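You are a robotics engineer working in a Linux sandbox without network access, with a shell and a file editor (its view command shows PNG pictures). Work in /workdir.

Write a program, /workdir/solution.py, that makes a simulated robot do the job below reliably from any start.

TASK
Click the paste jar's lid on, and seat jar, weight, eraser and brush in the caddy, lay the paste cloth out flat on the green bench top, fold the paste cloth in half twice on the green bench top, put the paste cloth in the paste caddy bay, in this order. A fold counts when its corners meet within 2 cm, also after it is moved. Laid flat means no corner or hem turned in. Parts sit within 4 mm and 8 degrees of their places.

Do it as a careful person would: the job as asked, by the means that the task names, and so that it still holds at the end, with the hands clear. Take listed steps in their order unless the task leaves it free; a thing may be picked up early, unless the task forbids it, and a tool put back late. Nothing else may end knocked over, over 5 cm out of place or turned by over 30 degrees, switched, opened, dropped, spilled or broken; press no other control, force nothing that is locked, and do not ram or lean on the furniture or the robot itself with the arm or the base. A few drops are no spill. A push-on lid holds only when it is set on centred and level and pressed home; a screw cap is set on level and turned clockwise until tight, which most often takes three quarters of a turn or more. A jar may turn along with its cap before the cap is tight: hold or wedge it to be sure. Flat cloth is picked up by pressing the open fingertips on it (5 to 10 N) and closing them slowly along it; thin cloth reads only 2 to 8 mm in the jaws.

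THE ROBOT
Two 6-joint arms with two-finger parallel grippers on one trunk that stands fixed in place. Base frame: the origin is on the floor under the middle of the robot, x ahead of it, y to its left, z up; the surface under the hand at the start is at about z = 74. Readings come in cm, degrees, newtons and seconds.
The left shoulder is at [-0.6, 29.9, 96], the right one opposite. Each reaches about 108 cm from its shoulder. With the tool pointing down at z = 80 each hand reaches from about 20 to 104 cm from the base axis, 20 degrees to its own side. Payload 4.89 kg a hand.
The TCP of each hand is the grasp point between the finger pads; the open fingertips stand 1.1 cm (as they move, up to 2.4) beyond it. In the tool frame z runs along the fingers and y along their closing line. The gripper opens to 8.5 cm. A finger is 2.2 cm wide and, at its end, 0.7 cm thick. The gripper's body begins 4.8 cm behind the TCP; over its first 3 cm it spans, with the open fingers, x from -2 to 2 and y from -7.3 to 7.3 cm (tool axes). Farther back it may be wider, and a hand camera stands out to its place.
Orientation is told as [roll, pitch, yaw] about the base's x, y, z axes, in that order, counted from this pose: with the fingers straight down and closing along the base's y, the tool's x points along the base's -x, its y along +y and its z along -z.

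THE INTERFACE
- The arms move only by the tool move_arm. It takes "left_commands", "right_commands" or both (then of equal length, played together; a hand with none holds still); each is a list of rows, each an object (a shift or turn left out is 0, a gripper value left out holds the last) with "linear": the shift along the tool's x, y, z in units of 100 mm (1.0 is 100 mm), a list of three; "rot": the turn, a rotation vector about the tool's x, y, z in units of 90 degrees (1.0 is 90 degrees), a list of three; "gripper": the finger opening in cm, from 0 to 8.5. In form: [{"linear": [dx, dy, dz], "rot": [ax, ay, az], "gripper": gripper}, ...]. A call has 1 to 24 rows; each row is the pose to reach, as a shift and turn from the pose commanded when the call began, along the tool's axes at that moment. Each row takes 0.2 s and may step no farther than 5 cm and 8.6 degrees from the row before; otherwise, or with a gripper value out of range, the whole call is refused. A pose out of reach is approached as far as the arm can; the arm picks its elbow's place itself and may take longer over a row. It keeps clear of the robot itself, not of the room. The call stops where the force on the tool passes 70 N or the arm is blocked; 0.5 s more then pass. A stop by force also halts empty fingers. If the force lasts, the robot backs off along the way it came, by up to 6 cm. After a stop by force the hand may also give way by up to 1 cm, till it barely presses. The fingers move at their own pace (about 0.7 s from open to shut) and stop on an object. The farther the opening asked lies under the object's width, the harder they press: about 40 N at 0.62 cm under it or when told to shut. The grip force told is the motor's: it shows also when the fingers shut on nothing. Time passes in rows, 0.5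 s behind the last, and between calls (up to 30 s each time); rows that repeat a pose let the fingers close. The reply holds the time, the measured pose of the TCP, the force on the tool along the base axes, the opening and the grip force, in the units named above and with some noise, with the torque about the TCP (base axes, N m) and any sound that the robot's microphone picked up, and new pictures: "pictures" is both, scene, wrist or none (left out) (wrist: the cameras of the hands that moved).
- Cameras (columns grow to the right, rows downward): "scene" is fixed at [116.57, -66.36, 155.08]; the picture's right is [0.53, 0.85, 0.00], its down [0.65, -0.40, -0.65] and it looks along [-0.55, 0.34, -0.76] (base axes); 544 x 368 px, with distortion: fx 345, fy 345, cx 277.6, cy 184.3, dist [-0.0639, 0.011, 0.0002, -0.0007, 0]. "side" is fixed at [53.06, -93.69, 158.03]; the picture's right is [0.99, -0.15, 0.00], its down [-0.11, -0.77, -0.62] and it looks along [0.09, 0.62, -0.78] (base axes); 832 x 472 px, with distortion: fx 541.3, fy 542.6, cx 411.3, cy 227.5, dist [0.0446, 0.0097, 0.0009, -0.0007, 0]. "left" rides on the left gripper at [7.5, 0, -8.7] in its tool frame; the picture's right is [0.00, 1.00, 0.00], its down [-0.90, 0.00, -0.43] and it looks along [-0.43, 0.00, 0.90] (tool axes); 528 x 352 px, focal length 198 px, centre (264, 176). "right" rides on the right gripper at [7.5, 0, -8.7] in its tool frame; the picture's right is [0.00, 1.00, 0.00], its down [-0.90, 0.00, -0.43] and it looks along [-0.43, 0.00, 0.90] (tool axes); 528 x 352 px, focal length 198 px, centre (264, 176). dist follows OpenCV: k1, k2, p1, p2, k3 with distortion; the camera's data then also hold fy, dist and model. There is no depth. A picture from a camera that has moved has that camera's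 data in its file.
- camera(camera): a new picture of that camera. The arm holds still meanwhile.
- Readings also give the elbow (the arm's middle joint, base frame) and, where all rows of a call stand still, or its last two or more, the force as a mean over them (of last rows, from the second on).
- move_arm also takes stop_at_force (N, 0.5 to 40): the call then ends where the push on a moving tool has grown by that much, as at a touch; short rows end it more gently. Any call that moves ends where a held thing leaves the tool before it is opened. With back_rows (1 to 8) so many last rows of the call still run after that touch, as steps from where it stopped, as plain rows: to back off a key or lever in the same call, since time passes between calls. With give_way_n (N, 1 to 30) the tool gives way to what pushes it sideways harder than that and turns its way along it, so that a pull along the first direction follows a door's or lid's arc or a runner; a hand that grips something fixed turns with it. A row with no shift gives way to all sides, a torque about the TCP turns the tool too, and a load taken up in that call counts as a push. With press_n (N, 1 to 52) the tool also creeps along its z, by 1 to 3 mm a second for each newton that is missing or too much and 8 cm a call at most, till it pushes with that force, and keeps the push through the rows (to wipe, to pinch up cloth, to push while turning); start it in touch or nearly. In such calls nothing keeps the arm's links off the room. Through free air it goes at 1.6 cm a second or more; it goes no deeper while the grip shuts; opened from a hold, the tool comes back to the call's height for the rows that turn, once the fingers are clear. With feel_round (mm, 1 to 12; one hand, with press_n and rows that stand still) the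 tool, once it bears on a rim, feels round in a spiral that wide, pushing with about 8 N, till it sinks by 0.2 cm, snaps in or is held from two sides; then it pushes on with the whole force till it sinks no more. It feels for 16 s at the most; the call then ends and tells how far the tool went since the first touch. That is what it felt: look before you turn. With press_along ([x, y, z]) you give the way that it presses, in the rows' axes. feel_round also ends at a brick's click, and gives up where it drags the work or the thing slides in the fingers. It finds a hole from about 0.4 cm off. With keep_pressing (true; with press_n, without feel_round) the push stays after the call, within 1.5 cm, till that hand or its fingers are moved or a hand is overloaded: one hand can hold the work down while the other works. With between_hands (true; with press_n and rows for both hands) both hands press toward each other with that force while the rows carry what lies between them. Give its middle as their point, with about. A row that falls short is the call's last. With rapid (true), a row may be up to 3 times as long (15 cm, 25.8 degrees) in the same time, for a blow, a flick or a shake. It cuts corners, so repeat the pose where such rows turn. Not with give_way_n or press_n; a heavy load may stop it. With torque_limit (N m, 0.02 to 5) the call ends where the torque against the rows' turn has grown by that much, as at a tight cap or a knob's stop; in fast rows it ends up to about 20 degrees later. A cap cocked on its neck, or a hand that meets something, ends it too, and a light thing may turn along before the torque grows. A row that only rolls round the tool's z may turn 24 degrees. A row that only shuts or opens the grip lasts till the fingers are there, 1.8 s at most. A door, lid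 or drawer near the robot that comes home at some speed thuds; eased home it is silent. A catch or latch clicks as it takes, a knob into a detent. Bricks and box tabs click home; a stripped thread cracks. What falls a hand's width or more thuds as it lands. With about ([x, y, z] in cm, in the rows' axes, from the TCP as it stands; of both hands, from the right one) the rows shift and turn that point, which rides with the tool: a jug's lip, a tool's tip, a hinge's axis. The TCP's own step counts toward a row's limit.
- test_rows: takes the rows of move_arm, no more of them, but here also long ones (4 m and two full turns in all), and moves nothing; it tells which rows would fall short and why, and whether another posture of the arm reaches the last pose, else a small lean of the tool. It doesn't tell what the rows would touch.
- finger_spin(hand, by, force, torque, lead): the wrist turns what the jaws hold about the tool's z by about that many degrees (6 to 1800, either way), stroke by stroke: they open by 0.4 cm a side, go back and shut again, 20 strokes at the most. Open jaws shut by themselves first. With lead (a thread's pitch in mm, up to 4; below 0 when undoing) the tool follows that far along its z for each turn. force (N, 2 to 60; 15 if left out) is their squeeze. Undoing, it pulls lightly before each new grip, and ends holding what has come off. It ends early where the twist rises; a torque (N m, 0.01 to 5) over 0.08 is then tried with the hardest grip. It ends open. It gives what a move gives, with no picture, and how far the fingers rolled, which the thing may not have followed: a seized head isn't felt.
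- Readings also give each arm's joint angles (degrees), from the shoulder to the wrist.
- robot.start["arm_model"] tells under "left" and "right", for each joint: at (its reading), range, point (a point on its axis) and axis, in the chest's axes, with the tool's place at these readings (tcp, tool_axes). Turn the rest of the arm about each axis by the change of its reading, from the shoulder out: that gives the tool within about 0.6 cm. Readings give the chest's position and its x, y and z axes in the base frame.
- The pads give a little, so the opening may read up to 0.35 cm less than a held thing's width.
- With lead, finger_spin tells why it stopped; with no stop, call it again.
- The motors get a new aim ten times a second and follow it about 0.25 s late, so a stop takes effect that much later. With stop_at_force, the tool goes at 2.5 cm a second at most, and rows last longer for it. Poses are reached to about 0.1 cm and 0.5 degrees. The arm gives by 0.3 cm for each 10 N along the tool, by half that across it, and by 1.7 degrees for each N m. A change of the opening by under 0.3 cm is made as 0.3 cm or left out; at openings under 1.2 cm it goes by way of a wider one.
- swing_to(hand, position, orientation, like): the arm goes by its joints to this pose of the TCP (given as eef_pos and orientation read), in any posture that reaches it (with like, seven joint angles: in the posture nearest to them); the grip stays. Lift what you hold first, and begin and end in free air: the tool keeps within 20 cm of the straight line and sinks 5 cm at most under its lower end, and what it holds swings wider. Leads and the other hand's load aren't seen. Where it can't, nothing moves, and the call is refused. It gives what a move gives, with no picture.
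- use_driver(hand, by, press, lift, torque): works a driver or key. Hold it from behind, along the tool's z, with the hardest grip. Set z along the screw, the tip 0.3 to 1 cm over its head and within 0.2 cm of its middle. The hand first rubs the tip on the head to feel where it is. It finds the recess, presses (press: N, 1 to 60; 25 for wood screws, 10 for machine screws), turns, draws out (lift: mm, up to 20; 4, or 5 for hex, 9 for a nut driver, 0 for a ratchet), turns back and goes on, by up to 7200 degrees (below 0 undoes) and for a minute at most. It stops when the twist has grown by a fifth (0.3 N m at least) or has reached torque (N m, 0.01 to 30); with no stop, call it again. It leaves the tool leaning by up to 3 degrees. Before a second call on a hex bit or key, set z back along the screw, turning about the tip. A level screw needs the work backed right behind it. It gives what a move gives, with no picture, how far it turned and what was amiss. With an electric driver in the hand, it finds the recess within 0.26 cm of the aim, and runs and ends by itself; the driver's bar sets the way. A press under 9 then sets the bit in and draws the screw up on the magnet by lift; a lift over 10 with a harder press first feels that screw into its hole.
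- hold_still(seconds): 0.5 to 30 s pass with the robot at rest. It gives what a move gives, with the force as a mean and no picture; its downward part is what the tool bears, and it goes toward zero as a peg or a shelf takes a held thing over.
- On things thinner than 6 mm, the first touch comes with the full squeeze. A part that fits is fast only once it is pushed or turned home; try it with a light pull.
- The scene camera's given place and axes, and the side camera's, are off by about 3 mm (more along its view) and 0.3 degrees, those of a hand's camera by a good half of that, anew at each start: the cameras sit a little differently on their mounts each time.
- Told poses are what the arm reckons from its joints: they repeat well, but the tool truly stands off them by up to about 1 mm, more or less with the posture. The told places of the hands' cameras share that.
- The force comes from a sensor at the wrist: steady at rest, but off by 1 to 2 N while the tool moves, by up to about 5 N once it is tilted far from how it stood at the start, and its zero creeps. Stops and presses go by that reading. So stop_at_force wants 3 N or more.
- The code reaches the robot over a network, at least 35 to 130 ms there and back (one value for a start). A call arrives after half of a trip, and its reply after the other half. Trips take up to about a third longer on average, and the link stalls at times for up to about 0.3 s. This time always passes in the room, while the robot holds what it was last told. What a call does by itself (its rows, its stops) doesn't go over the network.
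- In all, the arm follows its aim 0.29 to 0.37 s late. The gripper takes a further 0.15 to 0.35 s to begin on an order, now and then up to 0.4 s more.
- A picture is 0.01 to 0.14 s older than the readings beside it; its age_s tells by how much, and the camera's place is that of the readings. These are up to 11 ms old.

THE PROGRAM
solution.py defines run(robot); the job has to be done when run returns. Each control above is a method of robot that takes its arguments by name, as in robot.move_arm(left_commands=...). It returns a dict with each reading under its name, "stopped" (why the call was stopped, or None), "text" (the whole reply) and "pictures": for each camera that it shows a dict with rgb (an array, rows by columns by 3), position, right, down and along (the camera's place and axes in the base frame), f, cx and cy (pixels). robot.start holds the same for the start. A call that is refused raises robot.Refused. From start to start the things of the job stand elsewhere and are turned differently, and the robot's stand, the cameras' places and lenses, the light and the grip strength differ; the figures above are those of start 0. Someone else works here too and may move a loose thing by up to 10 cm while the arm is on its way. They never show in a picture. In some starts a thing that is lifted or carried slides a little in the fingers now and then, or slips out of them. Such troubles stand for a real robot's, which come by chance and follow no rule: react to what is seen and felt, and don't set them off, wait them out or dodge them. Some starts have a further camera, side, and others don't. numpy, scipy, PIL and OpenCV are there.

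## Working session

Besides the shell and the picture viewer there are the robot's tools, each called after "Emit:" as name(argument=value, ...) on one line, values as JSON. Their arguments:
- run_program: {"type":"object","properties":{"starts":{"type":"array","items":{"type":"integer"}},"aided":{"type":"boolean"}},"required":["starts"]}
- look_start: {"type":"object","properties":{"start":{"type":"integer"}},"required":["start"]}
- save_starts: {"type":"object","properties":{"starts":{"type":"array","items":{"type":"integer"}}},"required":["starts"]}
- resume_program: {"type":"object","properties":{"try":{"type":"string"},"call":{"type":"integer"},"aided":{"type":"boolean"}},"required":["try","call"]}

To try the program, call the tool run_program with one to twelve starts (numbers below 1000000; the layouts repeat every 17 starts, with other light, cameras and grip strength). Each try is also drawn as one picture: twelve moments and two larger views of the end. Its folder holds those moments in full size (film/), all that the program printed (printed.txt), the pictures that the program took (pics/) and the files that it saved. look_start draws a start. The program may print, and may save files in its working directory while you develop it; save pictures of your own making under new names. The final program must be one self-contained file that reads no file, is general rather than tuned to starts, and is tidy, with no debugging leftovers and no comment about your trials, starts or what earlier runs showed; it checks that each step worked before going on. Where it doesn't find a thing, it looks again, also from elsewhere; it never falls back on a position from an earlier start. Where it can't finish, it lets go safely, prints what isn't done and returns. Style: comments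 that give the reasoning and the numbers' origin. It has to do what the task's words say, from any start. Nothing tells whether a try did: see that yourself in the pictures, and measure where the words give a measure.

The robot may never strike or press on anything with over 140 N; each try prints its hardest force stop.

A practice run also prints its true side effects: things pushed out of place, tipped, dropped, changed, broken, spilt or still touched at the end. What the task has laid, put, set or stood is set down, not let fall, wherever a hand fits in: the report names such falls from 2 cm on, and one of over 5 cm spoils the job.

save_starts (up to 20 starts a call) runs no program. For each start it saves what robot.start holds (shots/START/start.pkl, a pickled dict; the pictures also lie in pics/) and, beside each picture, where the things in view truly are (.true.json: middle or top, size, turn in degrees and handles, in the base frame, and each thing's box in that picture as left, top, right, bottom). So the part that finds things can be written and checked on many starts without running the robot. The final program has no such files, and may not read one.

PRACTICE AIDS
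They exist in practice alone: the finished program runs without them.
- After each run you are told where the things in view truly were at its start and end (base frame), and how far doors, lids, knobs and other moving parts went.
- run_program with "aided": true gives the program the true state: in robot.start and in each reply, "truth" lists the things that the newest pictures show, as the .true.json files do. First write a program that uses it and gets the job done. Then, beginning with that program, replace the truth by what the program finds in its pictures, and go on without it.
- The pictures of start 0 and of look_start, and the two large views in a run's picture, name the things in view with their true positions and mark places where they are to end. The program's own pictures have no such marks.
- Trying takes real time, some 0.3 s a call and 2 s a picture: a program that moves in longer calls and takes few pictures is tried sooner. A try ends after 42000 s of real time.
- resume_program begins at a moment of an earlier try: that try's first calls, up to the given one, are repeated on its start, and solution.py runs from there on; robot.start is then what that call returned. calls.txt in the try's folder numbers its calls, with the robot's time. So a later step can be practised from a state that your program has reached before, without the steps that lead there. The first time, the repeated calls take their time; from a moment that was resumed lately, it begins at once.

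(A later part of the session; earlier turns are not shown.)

```bash
cd /workdir && cat dev/src/c_view.py dev/src/e_cloth.py
```

```text
# ---------------------------------------------------------------- pictures

BENCH = 74.0    # height of the bench top, from the interface


def project(shot, points):
    """Pixel columns and rows of points, with OpenCV's lens model where the camera has one."""
    d = np.asarray(points, float) - shot["position"]
    depth = np.maximum(d @ shot["along"], 1e-3)
    x, y = d @ shot["right"] / depth, d @ shot["down"] / depth
    if shot.get("dist") is not None:
        k1, k2, p1, p2, k3 = shot["dist"]
        r = np.minimum(x * x + y * y, 4)
        gain = 1 + r * (k1 + r * (k2 + r * k3))
        x, y = (x * gain + 2 * p1 * x * y + p2 * (r + 2 * x * x),
                y * gain + 2 * p2 * x * y + p1 * (r + 2 * y * y))
    return np.stack([shot["f"] * x + shot["cx"], shot.get("fy", shot["f"]) * y + shot["cy"]], -1)


def sample(image, pixels):
    rows = np.moveaxis(pixels[..., ::-1] - 0.5, -1, 0)
    return np.stack([ndimage.map_coordinates(image[..., c], rows, float, 1, "nearest")
                     for c in range(image.shape[2])], -1)


class Plan:
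    """A picture redrawn as a map of the level plane z, within a box of the working frame."""

    def __init__(self, shot, low, high, z=BENCH, scale=5):
        self.low, self.scale = np.array(low, float), scale
        self.x, self.y = np.meshgrid(*[np.arange(a, b, 1 / scale) for a, b in zip(low, high)], indexing="ij")
        pixels = project(shot, np.stack([self.x, self.y, np.full_like(self.x, z)], -1))
        self.seen = np.all((pixels > 1) & (pixels < np.array(shot["rgb"].shape[1::-1]) - 1), -1)
        self.rgb = sample(shot["rgb"], pixels) + 1

    def outline(self, mask):
        rings = cv2.findContours(mask.astype(np.uint8), cv2.RETR_EXTERNAL, cv2.CHAIN_APPROX_NONE)[0]
        return max(rings, key=cv2.contourArea)[:, 0, ::-1] / self.scale + self.low


def tints(rgb):
    """Redness, blueness and brightness as logarithms, so that dim and bright light look alike."""
    log = np.log(rgb)
    return log[..., 0] - log[..., 1], log[..., 2] - log[..., 1], log[..., 1]


def bench_tints(plan):
    """The tints less the bench's own, which takes out the camera's colour cast. The bench is
    the greenest thing in view and fills most of it."""
    red, blue, light = tints(ndimage.gaussian_filter(plan.rgb, (1, 1, 0)))
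    lit = plan.seen & (light > np.percentile(light[plan.seen], 90) - 0.7)
    bench = lit & (red < np.percentile(red[lit], 40))
    return [t - np.median(t[bench]) for t in (red, blue, light)]


def largest(mask):
    labels, count = ndimage.label(mask)
    return ndimage.binary_fill_holes(labels == 1 + np.argmax(np.bincount(labels.ravel(), minlength=2)[1:]))


def cloth_mask(plan, allowed=True):
    """The cloth is yellow, or burnt out to white in sunlight. Sure patches of cloth and of
    other things are grown until they meet at the sharpest edge between them."""
    red, blue, light = bench_tints(plan)
    yellow = (red > 0.1) & (blue < -0.2 - 1.6 * np.maximum(red - 0.27, 0))
    smooth = ndimage.gaussian_filter(plan.rgb, (1, 1, 0))
    burnt = np.all(smooth[..., :2] > 0.955 * np.percentile(smooth[plan.seen], 99.5, 0)[:2], -1) & (red > 0.07)
    like = (yellow & (light > -0.7) | burnt & (blue < 0.12)) & plan.seen & allowed
    core = largest(ndimage.binary_erosion(like, iterations=3))
    if core.sum() < 4 * plan.scale ** 2:
        return core & False
    seeds = core + 2 * ~ndimage.binary_dilation(like, iterations=3) * ~core
    seeds[~ndimage.binary_dilation(core, iterations=3 * plan.scale)] = 2
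    colours = np.clip(128 + np.stack([500 * red, 150 * blue, 100 * light], -1) - [60, 0, 0], 0, 255)
    grown = cv2.watershed(colours.astype(np.uint8), seeds.astype(np.int32))
    return largest(ndimage.binary_opening(grown != 2) & ndimage.binary_dilation(grown == 1))


def quadrilateral(outline):
    """The four points of an outline that span the largest area, anticlockwise."""
    hull = cv2.convexHull(outline.astype(np.float32))[:, 0].astype(float)
    side = hull[None] - hull[:, None]
    area = side[:, :, None, 0] * side[:, None, :, 1] - side[:, :, None, 1] * side[:, None, :, 0]
    i, j = np.unravel_index(np.argmax(area.max(2) - area.min(2)), area.shape[:2])
    return hull[[i, area[i, j].argmin(), j, area[i, j].argmax()]]


# ---------------------------------------------------------------- the cloth

SIDE = 25.0         # the cloth's edge, measured
PINCH = 4.8         # opening before a pinch: under 4 cm no ridge rises between the fingertips
TAIL = 1.0          # cloth left outside the outer fingertip
MARGIN = 1.3        # from the side hem to the middle of the 2.2 cm wide finger
HANG = 20.4         # cloth that hangs below a pinch at the hem
OVERHANG = 2.8      # enough for the pads, and little enough that a hem doesn't droop
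X, Y = np.eye(2)


class ClothWork:
    """Flattening, folding and stowing, in the frame of the bench: x runs inward from its front
    edge, y to the left. The work place is a square just behind that edge."""

    def __init__(self, rig, middle):
        self.rig, self.middle = rig, np.asarray(middle, float)

    # -- seeing

    def outline_in(self, shot, around):
        plan = Plan(shot, (-7, around[1] - 28), (SIDE + 4, around[1] + 28), BENCH + 0.2)
        mask = cloth_mask(plan)
        return plan.outline(mask) if mask.any() else None

    def outline(self, around, height=100, hand="right"):
        self.rig.park(OTHER[hand])
        outline = self.outline_in(self.rig.view(hand, around, height), around)
        if outline is None:
            raise Trouble("the cloth is not to be seen")
        return outline

    @staticmethod
    def hem(outline, outward):
        """The two corners of the side that faces this way, anticlockwise."""
        corners = quadrilateral(outline)
        ends = np.stack([corners, np.roll(corners, -1, 0)], 1)
        return max(ends, key=lambda end: turned(end[1] - end[0], -90) @ outward / norm(end[1] - end[0]))

    @staticmethod
    def lacking(outline):
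        """How far the outline stays, at the worst, inside the square that fits it best."""
        points = outline.astype(np.float32)
        centre, _, angle = cv2.minAreaRect(points)
        corners = [centre + turned([SIDE / 2, SIDE / 2], angle + a) for a in range(0, 360, 90)]
        rim = [a + s * (b - a) for a, b in zip(corners, np.roll(corners, 1, 0)) for s in np.arange(0, 1, 0.1)]
        return -min(cv2.pointPolygonTest(points, tuple(p), True) for p in rim)

    # -- two hands on one hem

    def touch(self, hand):
        self.rig.shift(hand, [0, 0, -3], step=1, stop_at_force=3.5)

    def take_hem(self, outline, outward):
        """Pinches up both corners of a hem. The left arm has the farther way to the bench or
        stands on that side, so it gets the corner that suits it better."""
        rig, ends = self.rig, self.hem(outline, outward)
        inward = turned(ends[1] - ends[0], 90) / norm(ends[1] - ends[0])
        ends = sorted(ends, key=lambda corner: corner @ unit(-30))
        along = (ends[1] - ends[0]) / norm(ends[1] - ends[0])
        spots = {}
        for hand, corner, way in zip(("left", "right"), ends, (along, -along)):
            spot = corner + (PINCH / 2 + TAIL) * inward + MARGIN * way
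            for _ in range(20):     # a blunt or pointed corner: go on in until both tips are on cloth
                tips = [spot + s * PINCH / 2 * inward for s in (-1, 1)]
                if min(cv2.pointPolygonTest(outline.astype(np.float32), tuple(t), True) for t in tips) > 0.7:
                    break
                spot = spot + 0.15 * inward + 0.2 * way
            spots[hand] = spot
        for hand in ("right", "left"):
            pose = rig.level_jaws(hand, at(spots[hand], BENCH + 1.2), bearing(along), PINCH)
            rig.travel(hand, *pose, BENCH + 10, grip=PINCH)
            self.touch(hand)
        rig.grip(spots, 0, press_n=7)
        rig.move({hand: [(rig.pose(hand)[0] + [0, 0, 1.5], None)] for hand in spots})
        rig.st('left','pinch'); rig.st('right','pinch'); rig.note('pinched')  #D
        if min(rig.width(hand) for hand in spots) < 0.1:
            self.let_go_hem(-inward, 0)
            return None
        return (spots["left"] + spots["right"]) / 2, inward, norm(spots["left"] - spots["right"])

    def carry_hem(self, start, way, span, profile, step):
        """Leads the held hem through the points (distance from start along way, height)."""
        rig, across = self.rig, turned(way, 90)
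        across = across * np.sign(across[0])
        rig.move({hand: [rig.level_jaws(hand, at(start + s * way + side * span / 2 * across, BENCH + height),
                                        bearing(across), spare=1.5 * (height < 4)) for s, height in profile]
                  for hand, side in (("left", -1), ("right", 1))}, step=step)
        if min(rig.width(hand) for hand in OTHER) < 0.1:
            raise Trouble("the cloth slipped out of the fingers")

    def let_go_hem(self, outward, slide):
        """Opens the pinch while it presses on the bench, which irons its ridge out. Sliding
        outward meanwhile keeps the inner fingertip from pushing up a wave."""
        rig = self.rig
        for hand in OTHER:
            self.touch(hand)
        rig.call("move_arm", press_n=3, **{hand + "_commands": [
            {"linear": (at(outward * slide * s, 0) @ rig.pose(hand)[1] / 10).tolist(), "gripper": PINCH * s}
            for s in (0.35, 0.6, 0.8, 1, 1, 1)] for hand in OTHER})
        rig.move({hand: [(rig.pose(hand)[0] + [0, 0, 7], None)] for hand in OTHER})

    def hang_and_trail(self, held, start, way):
        """Lifts the cloth off the bench and brings it down a ramp, so that its lower hem grazes
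        the bench and trails behind from about start, instead of rolling under."""
        place, inward, span = held
        self.carry_hem(place, inward, span, [(3, 9)], 4)
        self.carry_hem(start, way, span, [(-4, HANG + 3)], 4)
        self.rig.note('hang')  #D
        self.carry_hem(start, way, span, [(-4, HANG + 0.8), (3, HANG - 2), (7, HANG - 4.7), (14.5, HANG - 12)], 1.5)

    def relay(self, outline, outward, way):
        held = self.take_hem(outline, outward)
        if held:
            start = self.middle - way * (SIDE / 2 + 1)
            self.hang_and_trail(held, start, way)
            self.carry_hem(start, way, held[2], [(HANG, 3), (HANG + 1.5, 1.2)], 1.5)
            self.rig.note('down')  #D
            self.let_go_hem(way, PINCH / 2)

    def fold_under(self, outline):
        """The first fold: the hanging cloth is laid down by half, then the held hem goes back
        over the lower one. That way the cloth needn't turn over in the fingers."""
        held = self.take_hem(outline, Y)
        if not held:
            return
        start = self.middle + Y * SIDE / 2
        self.hang_and_trail(held, start, -Y)
        corners = []
        for hand, side in (("left", -1), ("right", 1)):
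            seen = self.outline_in(self.rig.picture(hand), start)
            corners.append(seen[np.argmax(seen @ [side, 1])])
        log('lower corners',np.round(corners,1).tolist()); self.rig.note('half')  #D
        way = turned(corners[1] - corners[0], -90) / norm(corners[1] - corners[0])
        inset = 4.6
        self.carry_hem(np.mean(corners, 0), way, held[2], [(9.5, 6), (inset + 2, 3.2), (inset, 2.4), (inset, 1.4)], 1.5)
        self.rig.note('down')  #D
        self.let_go_hem(-way, 1.0)

    # -- one hand at the bench's front edge

    def slide(self, hand, place, line, *moves):
        """Presses the open fingertips on the cloth and slides it by each (shift, turn)."""
        rig = self.rig
        yaw = rig.facing(hand, place, line + 90 + moves[-1][1] / 2) - moves[-1][1] / 2
        rig.travel(hand, at(place, BENCH + 3.5), tool(yaw), BENCH + 9, grip=8.5)
        self.touch(hand)
        point = rig.pose(hand)[0]
        rig.go(hand, *[(point + at(shift, 0), tool(yaw + turn)) for shift, turn in moves], step=1, turn=4, press_n=4)
        rig.shift(hand, [0, 0, 6])

    @staticmethod
    def slanted(tip, yaw, slant):
        """Shut fingertips at tip, closing in an upright plane along yaw + 90."""
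        axes = tool(yaw, slant)
        return tip - tip_length(0) * axes[:, 2], axes

    def take_overhang(self, hand, y, yaw):
        """One finger under, one on top: unlike a pinch, that keeps the layers as they lie."""
        rig = self.rig
        point, axes = self.slanted(np.array([-0.75, y, BENCH + 0.3]), yaw, 60 * X)
        rig.travel(hand, point - 5 * axes[:, 2], axes, BENCH + 12, grip=6.5)
        rig.go(hand, (point, axes), step=1.5, stop_at_force=6)
        rig.grip(hand, 0)
        rig.st(hand,'edge'); rig.cam(hand,'edge')  #D
        return rig.width(hand) > 0.1

    def fold_over(self, outline):
        rig, hand = self.rig, "right"
        far, near = self.hem(outline, Y)
        turn = -bearing(far - near)
        place = (far + near) / 2 + turned([0, -SIDE / 4 + 1], -turn)
        self.slide(hand, place, -turn, (-X * ((far + near)[0] / 2 - SIDE / 2 + OVERHANG), turn))
        far, near = self.hem(self.outline(place - 3 * X, 94), Y)
        log('strip',far.round(1),near.round(1))  #D
        if not self.take_overhang(hand, near[1] - self.dy, 90):
            return
        depth, crease = -near[0] - 0.75, far[0] - SIDE / 2
        rig.go(hand, *[self.slanted(np.array([x, y - self.dy, BENCH + z]), 90, slant * X) for x, y, z, slant in (
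            (0.2, near[1], 3, 42), (crease - 3, near[1], 7, 12), (crease, (near[1] + far[1]) / 2, 8, 0),
            (crease + 4, far[1], 6, 0), (crease + 6.5, far[1], 4, 0))], step=1.5)
        rig.cam(hand,'arc'); rig.cl('arc')  #D
        rig.go(hand, self.slanted(at(far + [0.5 - depth, -self.dy], BENCH + 1.6), 90, 0 * X), step=1)
        rig.cam(hand,'arcend'); rig.cl('arcend')  #D
        rig.grip(hand, 3)
        point = rig.pose(hand)[0]
        rig.go(hand, (point + [3.5, 0, 0], None), (point + [4, 0, 7], None), step=1.5)

    def stow(self, outline, bay, turn):
        rig = self.rig
        corners = quadrilateral(outline)
        centre, stack = corners.mean(0), corners[np.argmax(corners @ [1, 1])]
        diagonal = bearing(stack - centre)
        turn, place = turn + 45 - diagonal, centre + 1.5 * unit(diagonal)
        reach = turned(stack - place, turn)[0]
        self.slide("right", place, diagonal, (X * (9.5 - place[0]), 20), (X * (9.5 - place[0]), turn),
                   (X * (-OVERHANG - (0.4 if turn > 110 else 0) - reach - place[0]), turn))
        outline = self.outline([5, place[1]], 92)
        stack = outline[np.argmax(outline @ unit(diagonal + turn))]
        log('stack',stack.round(1)); rig.report('OVER')  #D
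        hand = min(OTHER, key=lambda hand: norm(rig.shoulder(hand)[:2] - bay))
        rig.park(OTHER[hand])
        diamond = turn > 110
        y = stack[1] - (0 if diamond else self.dy)
        yaw = rig.facing(hand, [-21, y], 90)
        if not self.take_overhang(hand, y, yaw):
            return
        rig.go(hand, *[self.slanted(np.array([x, y, BENCH + z]), yaw, slant * X)
                       for x, z, slant in ((0, 4, 50), (4, 12, 30), (9, 21, 10))], step=2)
        way = np.sign(wrap(rig.outward(hand, bay))) * 45 if diamond else 0
        hang, middle = (14.7, bay) if diamond else (12, bay + 3.5 * Y)
        def pose(s, z, slant):
            while rig.stretch(hand, *self.slanted(at(middle + s * unit(way), BENCH + 0.8 + z), yaw + way, slant * unit(way))) > rig.SPAN:
                slant += 2
            return self.slanted(at(middle + s * unit(way), BENCH + 0.8 + z), yaw + way, slant * unit(way))
        rig.go(hand, pose(8 if diamond else 6, hang + 6, 10), step=3.5)
        rig.cam('scene','hang'); rig.report('HANG')  #D
        rig.go(hand, pose(8 if diamond else 6, hang, 15), pose(3, hang - 2.5, 25), pose(-3, 5, 40), pose(-5 if diamond else -4, 1.8, 40), step=1.5)
        rig.cam(hand,'down'); rig.report('DOWN')  #D
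        rig.grip(hand, 3)
        point = rig.pose(hand)[0]
        rig.go(hand, (point - at(2.5 * unit(way), -0.5), None), (point - at(3 * unit(way), -7), None), step=1.5)
        rig.view(hand, bay, 90); rig.report('BAY')  #D
```

```bash
cd /workdir && cat dev/src/x_dev.py dev/parts_dev.py dev/e7.py
```

```text
import glob,os,re,pickle,json,time
LOG=open('log.txt','w')
def log(*a): print(*a,file=LOG,flush=True)
def startno():
    m=re.search(r'start(\d+)',os.getcwd()); return int(m.group(1)) if m else None
def runno(): return int(re.search(r'runs/(\d+)',os.getcwd()).group(1))
class Dev(Rig):
    def __init__(s,robot):
        super().__init__(robot); s.truth={}; s.n=0; s.first=robot.start; s.tag='v'
        if robot.start['time']>1:
            s.first=pickle.load(open('/workdir/shots/%d/start.pkl'%(startno()%17),'rb'))
            for f in glob.glob('/workdir/shots/%d/pics/*.true.json'%(startno()%17)): s.tr({'truth':json.load(open(f))['things']})
        s.tr(robot.start)
        t=s.truth['green bench top']; s.axes=spin(t['yaw']+90); s.origin=at(t['top'],0)-s.axes@[39,-49.1,0]
    def shoulder(s,hand): return s.local(s.first["chest position"]+np.array(s.first["arm_model"][hand]["point"][0])@s.first["chest axes"])
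    def tr(s,o):
        for t in o.get('truth') or []: s.truth[t['name']]=t
    def call(s,c,**a):
        o=super().call(c,**a); s.tr(o); s.ncall=getattr(s,'ncall',0)+1
        if o.get('stopped') and 'stop_at_force' not in a: log('  STOP',o['time'],o['stopped'][:100])
        if 'short' in o.get('text',''): log('  SHORT',o['time'],[l for l in o['text'].split('\n') if 'short' in l][0][:200])
        return o
    def corners(s): return s.local(s.truth['paste cloth']['own_corners'])
    def picture(s,c):
        p=dict(super().picture(c)); s.n+=1; q=dict(p); q['truth']=json.loads(json.dumps(s.truth)); q['frame']=(s.origin,bearing(s.axes[:,0])); q['hand']=(c,s.pose(c),s.width(c)) if c in OTHER else None
        if 'paste cloth' in s.truth: q['corners']=s.corners(); q['open']=s.truth['paste cloth']['lies_open']
        pickle.dump(q,open('p%03d_%s.pkl'%(s.n,s.tag),'wb')); return p
    def cam(s,c,tag):
        old,s.tag=s.tag,tag; p=s.picture(c); s.tag=old; return p
    def note(s,tag): s.cam('right',tag); s.cl(tag)
    def st(s,h,tag=''):
        l=s.last; p,R=s.pose(h); y,le=yaw_and_lean(R); log(tag,'t',l['time'],h,p.round(1),round(y),le.round(),'F',l[h+'_contact_force'],'w',l[h+'_grip_width'])
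    def cl(s,tag=''):
        log(tag,'#%d'%s.ncall,str((s.corners()-[0,0,74]).round(1).tolist()).replace(', ',' '),s.truth['paste cloth']['lies_open'],round(s.truth['paste cloth']['top_z']-74,1))
    def report(s,tag):
        C=s.corners(); c=C[:,:2].mean(0); log(tag,'#%d'%s.ncall,round(max(norm(p[:2]-q[:2]) for p in C for q in C),1),c.round(1),str((C-at(c,74)).round(1).tolist()).replace(', ',' '),s.truth['paste cloth']['lies_open'])
NAMES={'lid':'jar lid','jar':'paste jar','weight':'brass weight','eraser':'eraser','brush':'paste brush'}
HEIGHT={'lid':1.2,'jar':5.2,'weight':4.3,'eraser':2.8,'brush':1.3}
RADIUS={'lid':2.6,'jar':2.6,'weight':2.0,'eraser':2.4,'brush':.75}
TIPZ={'lid':.2,'jar':3.1,'weight':1.25,'eraser':1.35,'brush':.2}
SEAT={'jar':(37.8,-14.05,74.8),'weight':(23.9,-14.05,74.8),'eraser':(30.75,-14.05,74.8),'brush':(31,-19.1,76.2)}
def where(b,n):
    t=b.truth[NAMES[n]]; return b.local(t['centre'])[:2],t['yaw']-bearing(b.axes[:,0])+(90 if n=='brush' else 0)
def obstacles(b,skip):
    O=[]
    for n in NAMES:
        if n==skip: continue
        c,a=where(b,n)
        O+=[(*(c+s*unit(a)),RADIUS[n],HEIGHT[n]) for s in (np.arange(-8,8.1,1) if n=='brush' else [0])]
    O+=[(20.7,y,.3,3.4) for y in np.arange(-20,11,1.)]+[(20.5,y,.3,1.8) for y in np.arange(-46,-23,1.)]
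    return np.array(O)
def room(O,c,yaw,w):
    q=turned(O[:,:2]-c,-yaw); far=w/2+1.5+np.clip(O[:,3]-2,0,3)*.7
    return float(np.min(np.hypot(np.maximum(abs(q[:,0])-1.1,0),np.maximum(abs(q[:,1])-far,0))-O[:,2]))
def grasp(n,foot,yaw,lean,w):
    R=tool(yaw,lean*unit(yaw)); c=.5 if n in('lid','brush') else .8
    return foot+[0,0,TIPZ[n]+1.1*abs(R[2,0])-c*R[2,2]]-(tip_length(w)-c)*R[:,2],R
def plan(b,h,n,c,a,to):
    O=obstacles(b,n); w0=2*RADIUS[n]; opts=[]
    if n=='eraser': pairs=[(a+90+i*180,j*180,4.0,0) for i in(0,1) for j in(0,1)]+[(a+i*180,90+j*180,3.0,12) for i in(0,1) for j in(0,1)]
    elif n=='brush': pairs=[(a+i*180,j*180,1.3,0) for i in(0,1) for j in(0,1)]
    else: pairs=[(b.outward(h,c)+i,b.outward(h,to),w0,0) for i in range(-90,91,10)]
    for y0,y1,w,cost in pairs:
        for lean in sorted(range(-30,27,2),key=abs):
            P=[grasp(n,at(c,74),y0,lean,w),grasp(n,to,y1,lean,w)]
            if all(b.stretch(h,p+[0,0,4],R)<b.SPAN for p,R in P):
                rolls=[abs(wrap(y-b.heading(h,*p))) for y,p in zip((y0,y1),P)]
                if max(rolls)<168: opts.append((cost+abs(lean)+sum(rolls)*.03+25*max(0,1.0-room(O,c,y0,w)),y0,y1,lean,w))
                break
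    return min(opts)[1:]
def above(b,h,p,R,z):
    q=at(p,z)
    while b.stretch(h,q,R)>b.SPAN: q=q-at(unit(b.outward(h,q)),0)*.5
    return q,R
def snd(r): return [l for l in r['text'].split('\n') if not re.match(r'(left|right|chest|time)',l)]
def carry_part(b,h,n,to):
    for k in range(3):
        c,a=where(b,n); y0,y1,lean,w=plan(b,h,n,c,a,to); p,R=grasp(n,at(c,74),y0,lean,w)
        b.travel(h,*above(b,h,p,R,85),85,grip=8.5); b.cam(h,'over_'+n)
        if norm(where(b,n)[0]-c)<.3: break
        log('moved',n,(where(b,n)[0]-c).round(1))
    b.go(h,(p+[0,0,HEIGHT[n]-TIPZ[n]+.7],R),grip=w+1.6); b.go(h,(p,R),step=1.5,stop_at_force=8); b.grip(h,0)
    q,R1=grasp(n,to,y1,lean,w)
    b.go(h,(p+[0,0,4],R),above(b,h,p,R,87),above(b,h,q,R1,87),(q+[0,0,4],R1),(q+[0,0,1.4],R1))
    r=b.go(h,(q-[0,0,.6],R1),step=.4,stop_at_force=4); dz=b.pose(h)[0][2]-q[2]
    if n=='lid':
        r=b.call('move_arm',**{h+'_commands':[{}]*4},press_n=30,press_along=b.plumb(h)); log('press',round(dz,2),round(b.pose(h)[0][2]-q[2],2),b.last[h+'_contact_force'],snd(r))
    elif dz>.45 and n!='brush':
        r=b.call('move_arm',**{h+'_commands':[{}]*4},press_n=10,press_along=b.plumb(h),feel_round=4)
    b.grip(h,w+.9); p,R=b.pose(h); b.go(h,(p+[0,0,4],R),above(b,h,p,R,87),grip=w+.9); b.cam(h,'set_'+n)
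    t=b.truth[NAMES[n]]; log('SET',n,round(dz,2),(b.local(t['centre'])-to).round(2),t['foot_top_z'],t['tilt'],(b.local(b.truth['paste caddy bay']['top'])[:2]-[31,0]).round(1))
def parts(b):
    h=min(('left','right'),key=lambda h:norm(b.shoulder(h)[:2]-[37.8,-14])); b.park(OTHER[h]); b.tag='strip'
    for y in (-30,-2): b.view(h,[11,y],98)
    carry_part(b,h,'lid',at(where(b,'jar')[0],78.0))
    for n in SEAT: carry_part(b,h,n,np.array(SEAT[n]))
STARTS=[0,4,5,8,12,13,1,2,3,10,11,9]
def push_tray(b,x):
    t=b.truth['drip tray']; c=b.local(t['centre']); a=wrap(t['yaw']-bearing(b.axes[:,0]),90)
    g=c[:2]+turned([-9.85,7.5],a); h='right'; R=tool(b.facing(h,g,a+90))
    b.travel(h,at(g,77.3),R,84,grip=2.5); b.grip(h,0)
    b.shift(h,[x-g[0],0,0],step=2); b.grip(h,2.5); b.shift(h,[0,0,7])
def drag(b,h,g,lie,yd,off=-40,d=4,w=5):
    yaw=b.facing(h,g,lie+90)
    if abs(wrap(yaw+off-lie-b.heading(h,at([-8,yd],90))))>150 and norm(yaw_and_lean(b.level_jaws(h,at(g+4*unit(lie),75),yaw)[1])[1])<1: yaw+=180
    for k in range(3):
        p=g+unit(lie)*(d+.4*k); b.travel(h,*b.level_jaws(h,at(p,75.6),yaw,w),82,grip=w+.6*k)
        b.shift(h,[0,0,-2.5],step=1,stop_at_force=4); b.grip(h,0,press_n=8,press_along=b.plumb(h)); b.shift(h,[0,0,3])
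        if b.width(h)>.1: break
    else: raise Trouble('tray pinch')
    y1=yaw+off-lie; rc=b.reaching
    b.go(h,rc(h,at(p,95),yaw),rc(h,at(p-[6,0],112),yaw),rc(h,[-8,yd,112],y1),step=4.8)
    b.go(h,rc(h,[-8,yd,79],y1),rc(h,[1,yd,78],y1),rc(h,[21,yd,77.8],y1),rc(h,[25,yd,81],y1),rc(h,[30,yd,82],y1),rc(h,[25,yd,81],y1),rc(h,[22,yd,78],y1),step=3)
    b.grip(h,3); b.shift(h,[0,0,5])
def job(b,k):
    skew=b.shoulder('left')[0]<-69
    if skew or k%2: parts(b)
    g=b.corners()[1][:2]+4*unit(52); h=min(('right','left'),key=lambda h:norm(yaw_and_lean(b.level_jaws(h,at(g,75),b.facing(h,g,142))[1])[1]))
    b.park(OTHER[h]); b.tag='tray'; b.view(h,[28,-36],97)
    if skew: push_tray(b,29); b.view(h,[35,-36],97)
    yc=-37 if skew else -63; yd=-38 if skew else -64
    drag(b,h,b.corners()[1][:2],52,yd,off=[-40,-33][k%2])
    W=ClothWork(b,[13.5,yc]); W.dy=[1.4,2.0][k//2%2]; b.tag='laid'; o=W.outline([13,yd]); b.cl('laid')
    for n,(out,way) in enumerate([(unit(-135),-Y),(Y,Y),(-Y,-Y)]):
        W.relay(o,out,way); b.tag='relaid'; o=W.outline(W.middle); b.cl('RELAID %.1f'%W.lacking(o))
        if W.lacking(o)<1.3: break
    W.fold_under(o); b.tag='fold1'; o=W.outline(W.middle+6*Y,96); b.cl('FOLD1')
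    W.fold_over(o); b.tag='fold2'; o=W.outline(W.middle+[3,6],92); b.report('FOLD2')
    b.tag='bay'; W.stow(o,np.array([31.,0]),[90,135][k%2])
def run(robot):
    b=Dev(robot); t0=time.time()
    try: job(b,STARTS.index(startno()))
    except Trouble as e: log('ABORT',e); b.cam('right','abort')
    except Exception:
        import traceback; log(traceback.format_exc())
    print(time.time()-t0)
```

```bash
cd /workdir && cat dev/show.py dev/dry.py dev/fake.py mk.sh; for s in 0 4 8 1 3 11 13; do echo "== $s"; cut -c1-220 runs/017_start$s/log.txt | grep -v '^SET\|^press\|^pinch t' | head -30; done
```

```text
import sys,glob,pickle,os,numpy as np,cv2
sys.path.insert(0,'/workdir/dev')
from u import *
def load(f): return pickle.load(open(f,'rb'))
def tv(f,half=19,res=7,z=74.2,centre=None,marks=True):
    p=load(f); c=p['corners'].mean(0) if centre is None else centre
    xr=(c[0]-half,c[0]+half); yr=(c[1]-half,c[1]+half)
    im=topview(p,np.zeros(2),np.eye(2),xr,yr,z,res,grid=0)
    if marks and 'corners' in p:
        for i,q in enumerate(p['corners']):
            q=p['position']+(q-p['position'])*(z-p['position'][2])/(q[2]-p['position'][2])
            pt=(int((yr[1]-q[1])*res),int((xr[1]-q[0])*res)); cv2.circle(im,pt,2,(0,0,255),-1); cv2.putText(im,str(i),(pt[0]+3,pt[1]),0,.35,(0,0,255),1)
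    lab=os.path.basename(os.path.dirname(f)).split('start')[1]+' '+os.path.basename(f)[5:-4]+' %s'%p.get('open','')
    cv2.putText(im,lab,(3,12),0,.4,(0,0,0),3); cv2.putText(im,lab,(3,12),0,.4,(255,255,255),1)
    return im
def grid(rows,out):
    H=max(i.shape[0] for r in rows for i in r); W=max(i.shape[1] for r in rows for i in r)
    o=np.zeros((H*len(rows),W*max(map(len,rows)),3),np.uint8)
    for a,r in enumerate(rows):
        for b,i in enumerate(r): o[a*H:a*H+i.shape[0],b*W:b*W+i.shape[1]]=i
    cv2.imwrite(out,o)
def chunks(l,n): return [l[i:i+n] for i in range(0,len(l),n)]
def runs(n): return sorted(glob.glob('/workdir/runs/%03d_start*'%n),key=lambda d:int(d.split('start')[1].split('_')[0]))
def strip(n,tags,out='/workdir/dev/m1.png',half=18,res=5,only=None,cols=None,last=True):
    rows=[]
    for d in runs(n):
        if only and int(d.split('start')[1]) not in only: continue
        fs=[f for f in sorted(glob.glob(d+'/p*.pkl')) if any(f.endswith('_%s.pkl'%t) for t in tags)]
        if fs: rows.append([tv(f,half=half,res=res) for f in fs][:cols])
    grid(rows,out)
def seq(ns,out='/workdir/dev/m1.png',tags='abcdef',top=('fold2','bay','abort')):
    rows=[]
    for d in sum([runs(n) for n in ns],[]):
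        r=[]
        for f in sorted(glob.glob(d+'/p*.pkl')):
            t=f.split('_')[-1][:-4]
            if t in top: r.append(tv(f,half=13,res=10))
            elif t in list(tags):
                p=load(f); c=project(p,p['corners'].mean(0)+[0,0,2]).astype(int); c=np.clip(c,[100,87],[428,265]); im=p['rgb'][:,:,::-1].copy()
                r.append(cv2.resize(im[c[1]-87:c[1]+87,c[0]-100:c[0]+100][::-1,::-1],(299,260),interpolation=cv2.INTER_CUBIC))
        if r: rows.append(r)
    grid(rows,out)
def zoom(n,idx=(2,3),half=50,size=260,out='/workdir/dev/m1.png',tags=('a',)):
    rows=[]
    for d in runs(n):
        r=[]
        for f in sorted(glob.glob(d+'/p*.pkl')):
            if f.split('_')[-1][:-4] not in tags: continue
            p=load(f); c=project(p,p['corners'][list(idx)].mean(0)).astype(int); c=np.clip(c,[half,half],[528-half,352-half]); im=p['rgb'][:,:,::-1].copy()
            im=cv2.resize(im[c[1]-half:c[1]+half,c[0]-half:c[0]+half],(size,size),interpolation=cv2.INTER_CUBIC)
            for i in range(4): cv2.circle(im,tuple(((project(p,p['corners'][i])-c+half)*size/2/half).astype(int).tolist()),2,[(0,0,255),(255,0,0),(0,0,255),(255,0,0)][i],-1)
            r.append(im[::-1,::-1])
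        rows.append(r)
    grid(rows,out)
import os,sys; sys.path.insert(0,'/workdir/dev')
from fake import *
for n in (0,4,1,11):
    os.makedirs('/tmp/x_start%d'%n,exist_ok=True); os.chdir('/tmp/x_start%d'%n); G={}; exec(open('/workdir/solution.py').read(),G)
    r=Fake(n); r.o['stopped']=None; r.o['text']=''; r.o['pictures']={c:dict(r.start['pictures']['left']) for c in('left','right','scene')}
    b=G['Dev'](r); CW=G['ClothWork']; tn=G['turned']
    def poly(c): c=np.array(c,float); return np.concatenate([np.linspace(c[i],c[(i+1)%4],20,endpoint=False) for i in range(4)])
    def oi(s,shot,a):
        y=s.middle[1]; t=b.tag
        if t=='laid': return poly([[4,y+3],[18,y-16],[26,y],[16,y+15]])
        if t=='relaid': return poly([[1,y-12.5],[26,y-12.5],[26,y+12.5],[1,y+12.5]])
        if t=='fold1': return poly([[-2.8,y],[22,y],[22,y+12.5],[-2.8,y+12.5]])
        if t=='fold2': return poly([[10,y],[22,y],[22,y+12.5],[10,y+12.5]])
        return poly([[-3,y],[9,y],[9,y+12.5],[-3,y+12.5]])
    CW.outline_in=oi; G['Trouble']=type('T',(Exception,),{}); worst={}
    mv=r.move_arm
    def move_arm(**k):
        o=mv(**k); o['stopped']='x' if 'stop_at_force' in k else None; return o
    r.move_arm=move_arm
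    def hook(h):
        b.last.update(r.o); p,R=b.pose(h); s=b.stretch(h,p,R); roll=G['wrap'](G['yaw_and_lean'](R)[0]-b.heading(h,p,R)); le=np.linalg.norm(G['yaw_and_lean'](R)[1])
        d=np.linalg.norm(b.pose('left')[0]-b.pose('right')[0])
        if s>81 or abs(roll)>165 or d<15: print(n,b.tag,h,p.round(),'span',round(s,1),'roll',round(roll),'lean',round(le),'gap',round(d))
    r.hook=hook; G['job'](b,G['STARTS'].index(n)); print(n,'time',r.o['time'],'calls',b.ncall)
"""kinematic stand-in for the robot, to catch crashes and reach faults before a real run"""
import sys,numpy as np,copy; sys.path.insert(0,'/workdir/dev')
import u
from scipy.spatial.transform import Rotation as Rot
D=np.diag([-1.,1,-1])
class Fake:
    def __init__(s,n):
        s.start=u.start(n); T=u.truth(n)
        if 'drip tray' not in T: o,R=u.bayframe(T); T['drip tray']={'name':'drip tray','centre':list(o+R@[0,-35])+[75],'yaw':T['paste caddy bay']['yaw']}
        s.start['truth']=list(T.values()); s.o=dict(s.start); s.hook=None
    def move_arm(s,**k):
        for h in('left','right'):
            rows=k.get(h+'_commands')
            if not rows: continue
            p=np.array(s.o[h+'_eef_pos']); R=Rot.from_euler('xyz',s.o[h+'_orientation'],degrees=True).as_matrix()@D
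            r=rows[-1]; f=.4 if 'stop_at_force' in k and np.linalg.norm(r.get('linear',[0]))>.2 else 1
            s.o[h+'_eef_pos']=p+R@np.array(r.get('linear',[0,0,0]))*10*f
            s.o[h+'_orientation']=Rot.from_matrix(R@Rot.from_rotvec(np.array(r.get('rot',[0,0,0]))*np.pi/2).as_matrix()@D).as_euler('xyz',degrees=True)
            if 'gripper' in r: s.o[h+'_grip_width']=max(r['gripper'],.3)
            s.o['time']+=.2*len(rows)+.5
            if s.hook: s.hook(h)
        return dict(s.o)
    def camera(s,camera): return dict(s.o)
#!/bin/bash
cd /workdir; cat "$@" > solution.py; python3 -m py_compile solution.py
== 0
  STOP 2.2 stopped in row 9 (left hand): the arm was blocked (forearm on something outside); the commanded pose
  STOP 57.6 stopped in row 4 (right hand): it sank and bears again, or is held from two sides; the commanded pos
  STOP 111.0 stopped in row 2 (left hand): the arm was blocked (forearm on something outside); the commanded pose
  STOP 155.2 stopped in row 3 (left hand): the arm was blocked (forearm on something outside); the commanded pose
laid #80 [[18.1 -22.7 0.6] [20.3 -37.4 0.2] [17.5 -52.1 0.3] [2.9 -32.1 0.1]] 0.71 3.2
pinched #87 [[17.4 -22.6 0.6] [19.6 -38.1 0.2] [19.4 -50.9 0.2] [4.9 -31.0 0.1]] 0.63 3.2
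hang #90 [[2.4 -16.0 3.2] [26.6 -21.0 2.8] [26.6 -19.8 21.8] [1.4 -19.7 21.7]] 0.11 24.7
  SHORT 185.6 left hand out of reach, approached as far as the arm can: row 4 (row 4: the arm would meet the other arm; short by 0.8 cm and 1.0 degrees)
ABORT the left hand could not get where it was needed
== 4
  STOP 2.7 stopped in row 11 (left hand): the arm was blocked (forearm on something outside); the commanded pos
  STOP 75.5 stopped in row 4 (right hand): it sank and bears again, or is held from two sides; the commanded pos
  STOP 96.3 stopped in row 2 (left hand): the arm was blocked; the commanded pose is now the measured one
  STOP 138.6 stopped in row 3 (left hand): the arm was blocked; the commanded pose is now the measured one
laid #79 [[18.2 -22.4 0.6] [21.7 -38.1 0.2] [17.5 -52.5 0.4] [2.5 -32.7 0.1]] 0.73 3.2
pinched #86 [[17.4 -22.7 0.6] [20.9 -38.6 0.2] [19.3 -51.2 0.1] [4.6 -31.2 0.1]] 0.64 3.2
hang #89 [[1.9 -17.8 3.1] [25.8 -20.0 3.0] [26.3 -20.0 21.8] [1.1 -20.1 21.9]] 0.1 24.9
down #92 [[1.2 -25.1 0.1] [26.1 -24.9 0.5] [26.1 -46.6 0.1] [1.2 -46.5 0.1]] 0.87 3.1
  STOP 180.2 stopped in row 24 (left hand): the force on the tool passed its limit at 70 N (the readings are from
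RELAID 1.8 #99 [[1.5 -25.3 0.1] [26.6 -25.6 0.4] [25.8 -50.4 0.2] [1.5 -49.6 0.1]] 0.94 2.2
  STOP 186.7 stopped in row 3 (left hand): the arm was blocked; the commanded pose is now the measured one
pinched #106 [[1.9 -24.7 0.1] [26.7 -27.7 0.1] [27.3 -48.9 0.2] [1.8 -49.4 0.1]] 0.93 2.7
  STOP 204.1 stopped in row 3 (left hand): the force on the tool passed its limit at 184 N (the readings are from
RELAID 1.2 #113 [[1.7 -24.8 0.1] [27.0 -24.8 0.2] [27.3 -48.9 0.2] [1.8 -49.4 0.1]] 0.97 1.6
  STOP 212.2 stopped in row 2 (left hand): the arm was blocked (forearm on something outside); the commanded pose
pinched #120 [[2.0 -24.4 0.1] [27.0 -27.0 0.1] [27.8 -48.4 0.2] [2.3 -49.5 0.1]] 0.93 2.9
  STOP 230.2 stopped in row 3 (left hand): the force on the tool passed its limit at 87 N (the readings are from 
FOLD1 #127 [[1.9 -24.6 0.1] [27.2 -24.1 0.1] [27.8 -48.3 0.2] [2.3 -49.5 0.1]] 0.98 1.4
  STOP 240.3 stopped in row 2 (left hand): the force on the tool passed its limit at 80 N (the readings are from 
strip [ 22.  -22.9] [ -2.6 -25.1]
edge t 251.9 right [ -2.9 -26.6  75.7] 90 [60. -0.] F [3.5, 1.2, 6.2] w 0.19
arc #140 [[16.1 -22.9 6.0] [26.1 -23.0 0.1] [22.7 -48.1 0.2] [4.8 -44.5 0.1]] 0.68 6.0
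arcend #142 [[20.7 -23.0 3.9] [28.6 -23.9 0.1] [22.2 -48.5 0.2] [5.3 -41.5 0.1]] 0.63 3.9
  STOP 263.2 stopped in row 2 (left hand): the force on the tool passed its limit at 104 N (the readings are from
FOLD2 #147 29.4 [ 19.9 -34.8] [[3.4 10.0 1.5] [8.7 10.9 0.1] [2.3 -13.8 0.2] [-14.5 -7.2 0.8]] 0.65
  STOP 282.8 stopped in row 2 (left hand): the force on the tool passed its limit at 79 N (the readings are from 
stack [ -0.8 -24.4]
OVER #155 29.5 [ 12.9 -27.9] [[-11.4 -4.6 0.4] [-13.7 3.7 0.1] [11.5 8.4 0.1] [13.6 -7.4 0.1]] 0.68
  STOP 286.5 stopped in row 2 (left hand): the force on the tool passed its limit at 77 N (the readings are from 
edge t 295.4 right [ -2.9 -24.4  75.5] 90 [60.  0.] F [2.9, 2.7, 0.3] w 0.0
== 8
  STOP 2.7 stopped in row 11 (left hand): the arm was blocked (forearm on something outside); the commanded pos
  STOP 85.3 stopped in row 2 (left hand): the arm was blocked (forearm on something outside); the commanded pose
  STOP 124.5 stopped in row 3 (left hand): the arm was blocked; the commanded pose is now the measured one
laid #78 [[18.3 -22.4 0.6] [21.5 -38.1 0.2] [18.5 -52.5 0.4] [2.8 -33.0 0.1]] 0.74 3.4
pinched #85 [[17.1 -22.8 0.8] [20.8 -38.6 0.2] [20.5 -51.1 0.2] [4.6 -31.7 0.1]] 0.64 3.4
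hang #88 [[1.9 -16.0 3.2] [25.9 -19.9 2.7] [26.3 -20.1 21.7] [1.1 -20.1 21.8]] 0.11 24.8
down #91 [[1.1 -25.2 0.1] [26.2 -24.8 0.3] [26.3 -46.6 0.1] [1.3 -46.6 0.1]] 0.87 3.0
  STOP 165.6 stopped in row 24 (left hand): the force on the tool passed its limit at 70 N (the readings are from
RELAID 1.8 #98 [[1.1 -25.2 0.1] [26.1 -24.8 0.2] [26.3 -49.7 0.3] [1.1 -49.7 0.1]] 0.99 1.0
  STOP 173.7 stopped in row 3 (left hand): the arm was blocked; the commanded pose is now the measured one
pinched #105 [[1.3 -24.8 0.1] [26.4 -26.9 0.1] [27.6 -48.2 0.2] [2.2 -49.7 0.1]] 0.95 2.9
  STOP 190.7 stopped in row 3 (left hand): the force on the tool passed its limit at 74 N (the readings are from 
RELAID 0.8 #112 [[1.2 -24.9 0.1] [26.4 -24.1 0.1] [27.6 -48.2 0.2] [2.2 -49.7 0.1]] 0.97 1.3
  STOP 198.8 stopped in row 3 (left hand): the arm was blocked; the commanded pose is now the measured one
pinched #119 [[1.6 -24.1 0.1] [26.1 -26.6 0.1] [28.7 -46.5 0.2] [3.3 -49.2 0.1]] 0.93 2.9
  STOP 215.2 stopped in row 3 (left hand): the force on the tool passed its limit at 70 N (the readings are from 
FOLD1 #126 [[1.4 -24.4 0.1] [26.3 -23.0 0.1] [28.7 -46.5 0.2] [3.3 -49.2 0.1]] 0.97 1.4
  STOP 225.2 stopped in row 2 (left hand): the force on the tool passed its limit at 70 N (the readings are from 
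strip [ 22.4 -21.8] [ -2.8 -24.6]
edge t 236.4 right [ -2.8 -26.6  75.6] 90 [60.  0.] F [0.3, 3.8, -3.5] w 0.21
arc #139 [[16.4 -21.7 6.2] [23.4 -21.5 0.1] [24.1 -46.3 0.2] [6.0 -43.3 0.2]] 0.6 6.2
arcend #141 [[20.9 -21.8 4.1] [24.4 -21.2 0.5] [24.0 -46.3 0.2] [7.2 -40.5 0.1]] 0.54 4.1
  STOP 247.7 stopped in row 2 (left hand): the force on the tool passed its limit at 81 N (the readings are from 
FOLD2 #146 26.1 [ 19.9 -32.9] [[3.9 9.9 3.4] [4.6 11.6 0.3] [4.1 -13.4 0.2] [-12.6 -8.0 0.1]] 0.55
  STOP 266.1 stopped in row 2 (left hand): the force on the tool passed its limit at 81 N (the readings are from 
stack [ -1.  -25.4]
OVER #154 25.9 [ 11.7 -26.1] [[-11.4 1.1 2.1] [-12.6 0.9 0.6] [12.5 6.3 0.1] [11.5 -8.3 0.1]] 0.51
  STOP 269.6 stopped in row 2 (left hand): the force on the tool passed its limit at 81 N (the readings are from 
edge t 278.1 right [ -2.8 -25.4  75.6] 90 [60.  0.] F [-0.9, 5.7, -7.7] w 0.15
HANG #162 14.8 [30.3  1.1] [[0.5 -2.8 1.3] [6.2 4.6 21.6] [-0.4 1.5 0.9] [-6.3 -3.3 1.9]] 0.24
== 1
laid #16 [[25.3 -47.1 0.2] [23.6 -64.1 0.2] [20.6 -80.4 0.5] [4.6 -61.2 0.1]] 0.76 4.9
pinched #23 [[23.4 -47.3 0.1] [22.7 -64.5 0.2] [22.4 -79.0 0.1] [6.3 -59.7 0.1]] 0.68 3.3
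hang #26 [[1.5 -42.1 3.0] [25.1 -43.4 3.2] [26.2 -46.0 21.7] [1.0 -46.0 21.8]] 0.11 24.9
down #29 [[1.0 -51.1 0.1] [25.8 -51.1 1.7] [26.1 -72.8 0.1] [1.6 -72.2 0.1]] 0.86 3.2
  SHORT 76.4 left hand out of reach, approached as far as the arm can: row 2 (row 2: joint 3 at its end (1 is at the shoulder); short by 1.9 cm and 0.0 degrees)
ABORT the left hand could not get where it was needed
== 3
laid #16 [[21.6 -52.2 0.6] [23.8 -64.4 0.2] [22.1 -81.0 0.3] [5.8 -62.2 0.1]] 0.66 4.2
pinched #23 [[19.8 -52.5 0.7] [22.6 -64.9 0.2] [23.0 -79.8 1.1] [7.2 -61.0 0.1]] 0.57 3.7
hang #26 [[2.4 -44.5 2.7] [24.7 -41.6 5.2] [25.5 -46.9 22.3] [1.1 -46.0 21.8]] 0.15 24.8
down #29 [[2.1 -50.9 0.1] [27.1 -52.6 0.9] [25.4 -72.7 0.1] [1.3 -72.6 0.1]] 0.85 3.0
  SHORT 75.4 left hand out of reach, approached as far as the arm can: row 2 (row 2: joint 3 at its end (1 is at the shoulder); short by 4.2 cm and 0.0 degrees)
ABORT the left hand could not get where it was needed
== 11
laid #16 [[21.2 -49.8 0.7] [22.1 -63.8 0.2] [19.7 -78.9 0.4] [5.1 -59.3 0.3]] 0.68 4.3
pinched #23 [[19.4 -49.9 0.6] [21.1 -64.2 0.2] [21.8 -77.7 0.4] [6.9 -57.9 0.1]] 0.6 3.6
  SHORT 64.4 right hand out of reach, approached as far as the arm can: row 8 (row 8: the arm would meet the other arm; short by 3.9 cm and 7.0 degrees)
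ABORT the left hand could not get where it was needed
== 13
  STOP 3.0 stopped in row 13 (left hand): the arm was blocked; the commanded pose is now the measured one
  STOP 94.0 stopped in row 2 (left hand): the arm was blocked (forearm on something outside); the commanded pose
  STOP 138.3 stopped in row 3 (left hand): the arm was blocked; the commanded pose is now the measured one
laid #78 [[16.2 -23.4 0.8] [22.3 -38.8 0.2] [17.8 -53.6 0.2] [1.4 -35.0 0.1]] 0.75 3.2
  STOP 146.3 stopped in row 3 (left hand): the arm was blocked; the commanded pose is now the measured one
  STOP 151.8 stopped in row 1 (left hand): the arm was blocked (forearm on something outside); the commanded pose
pinched #85 [[16.8 -24.1 0.7] [22.0 -40.1 0.2] [19.9 -51.8 0.6] [1.6 -35.7 0.1]] 0.67 3.2
  STOP 162.2 stopped in row 4 (left hand): the force on the tool passed its limit at 70 N (the readings are from 
RELAID 8.6 #92 [[16.7 -24.0 0.8] [22.3 -39.6 0.2] [18.4 -53.8 0.5] [1.5 -35.6 0.1]] 0.72 3.2
  STOP 170.2 stopped in row 3 (left hand): the arm was blocked; the commanded pose is now the measured one
  STOP 175.4 stopped in row 2 (left hand): the arm was blocked (forearm on something outside); the commanded pose
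pinched #99 [[18.3 -26.1 1.5] [22.4 -38.6 0.2] [18.6 -53.6 0.4] [1.5 -35.1 0.1]] 0.71 3.2
  STOP 185.6 stopped in row 3 (left hand): the force on the tool passed its limit at 70 N (the readings are from 
RELAID 9.1 #106 [[16.6 -23.7 0.3] [22.5 -39.2 0.2] [18.5 -53.9 0.4] [1.6 -35.2 0.1]] 0.73 3.2
pinched #113 [[15.5 -24.7 0.3] [21.4 -40.5 0.2] [20.3 -52.1 0.3] [3.3 -33.6 0.1]] 0.6 3.6
hang #116 [[3.4 -18.4 3.0] [27.3 -20.1 5.4] [26.2 -20.7 22.2] [1.1 -20.0 21.8]] 0.12 25.3
down #119 [[2.7 -25.0 0.7] [27.8 -26.8 1.3] [26.1 -46.9 0.6] [1.2 -46.7 0.1]] 0.84 3.5
ABORT the left hand could not get where it was needed
```

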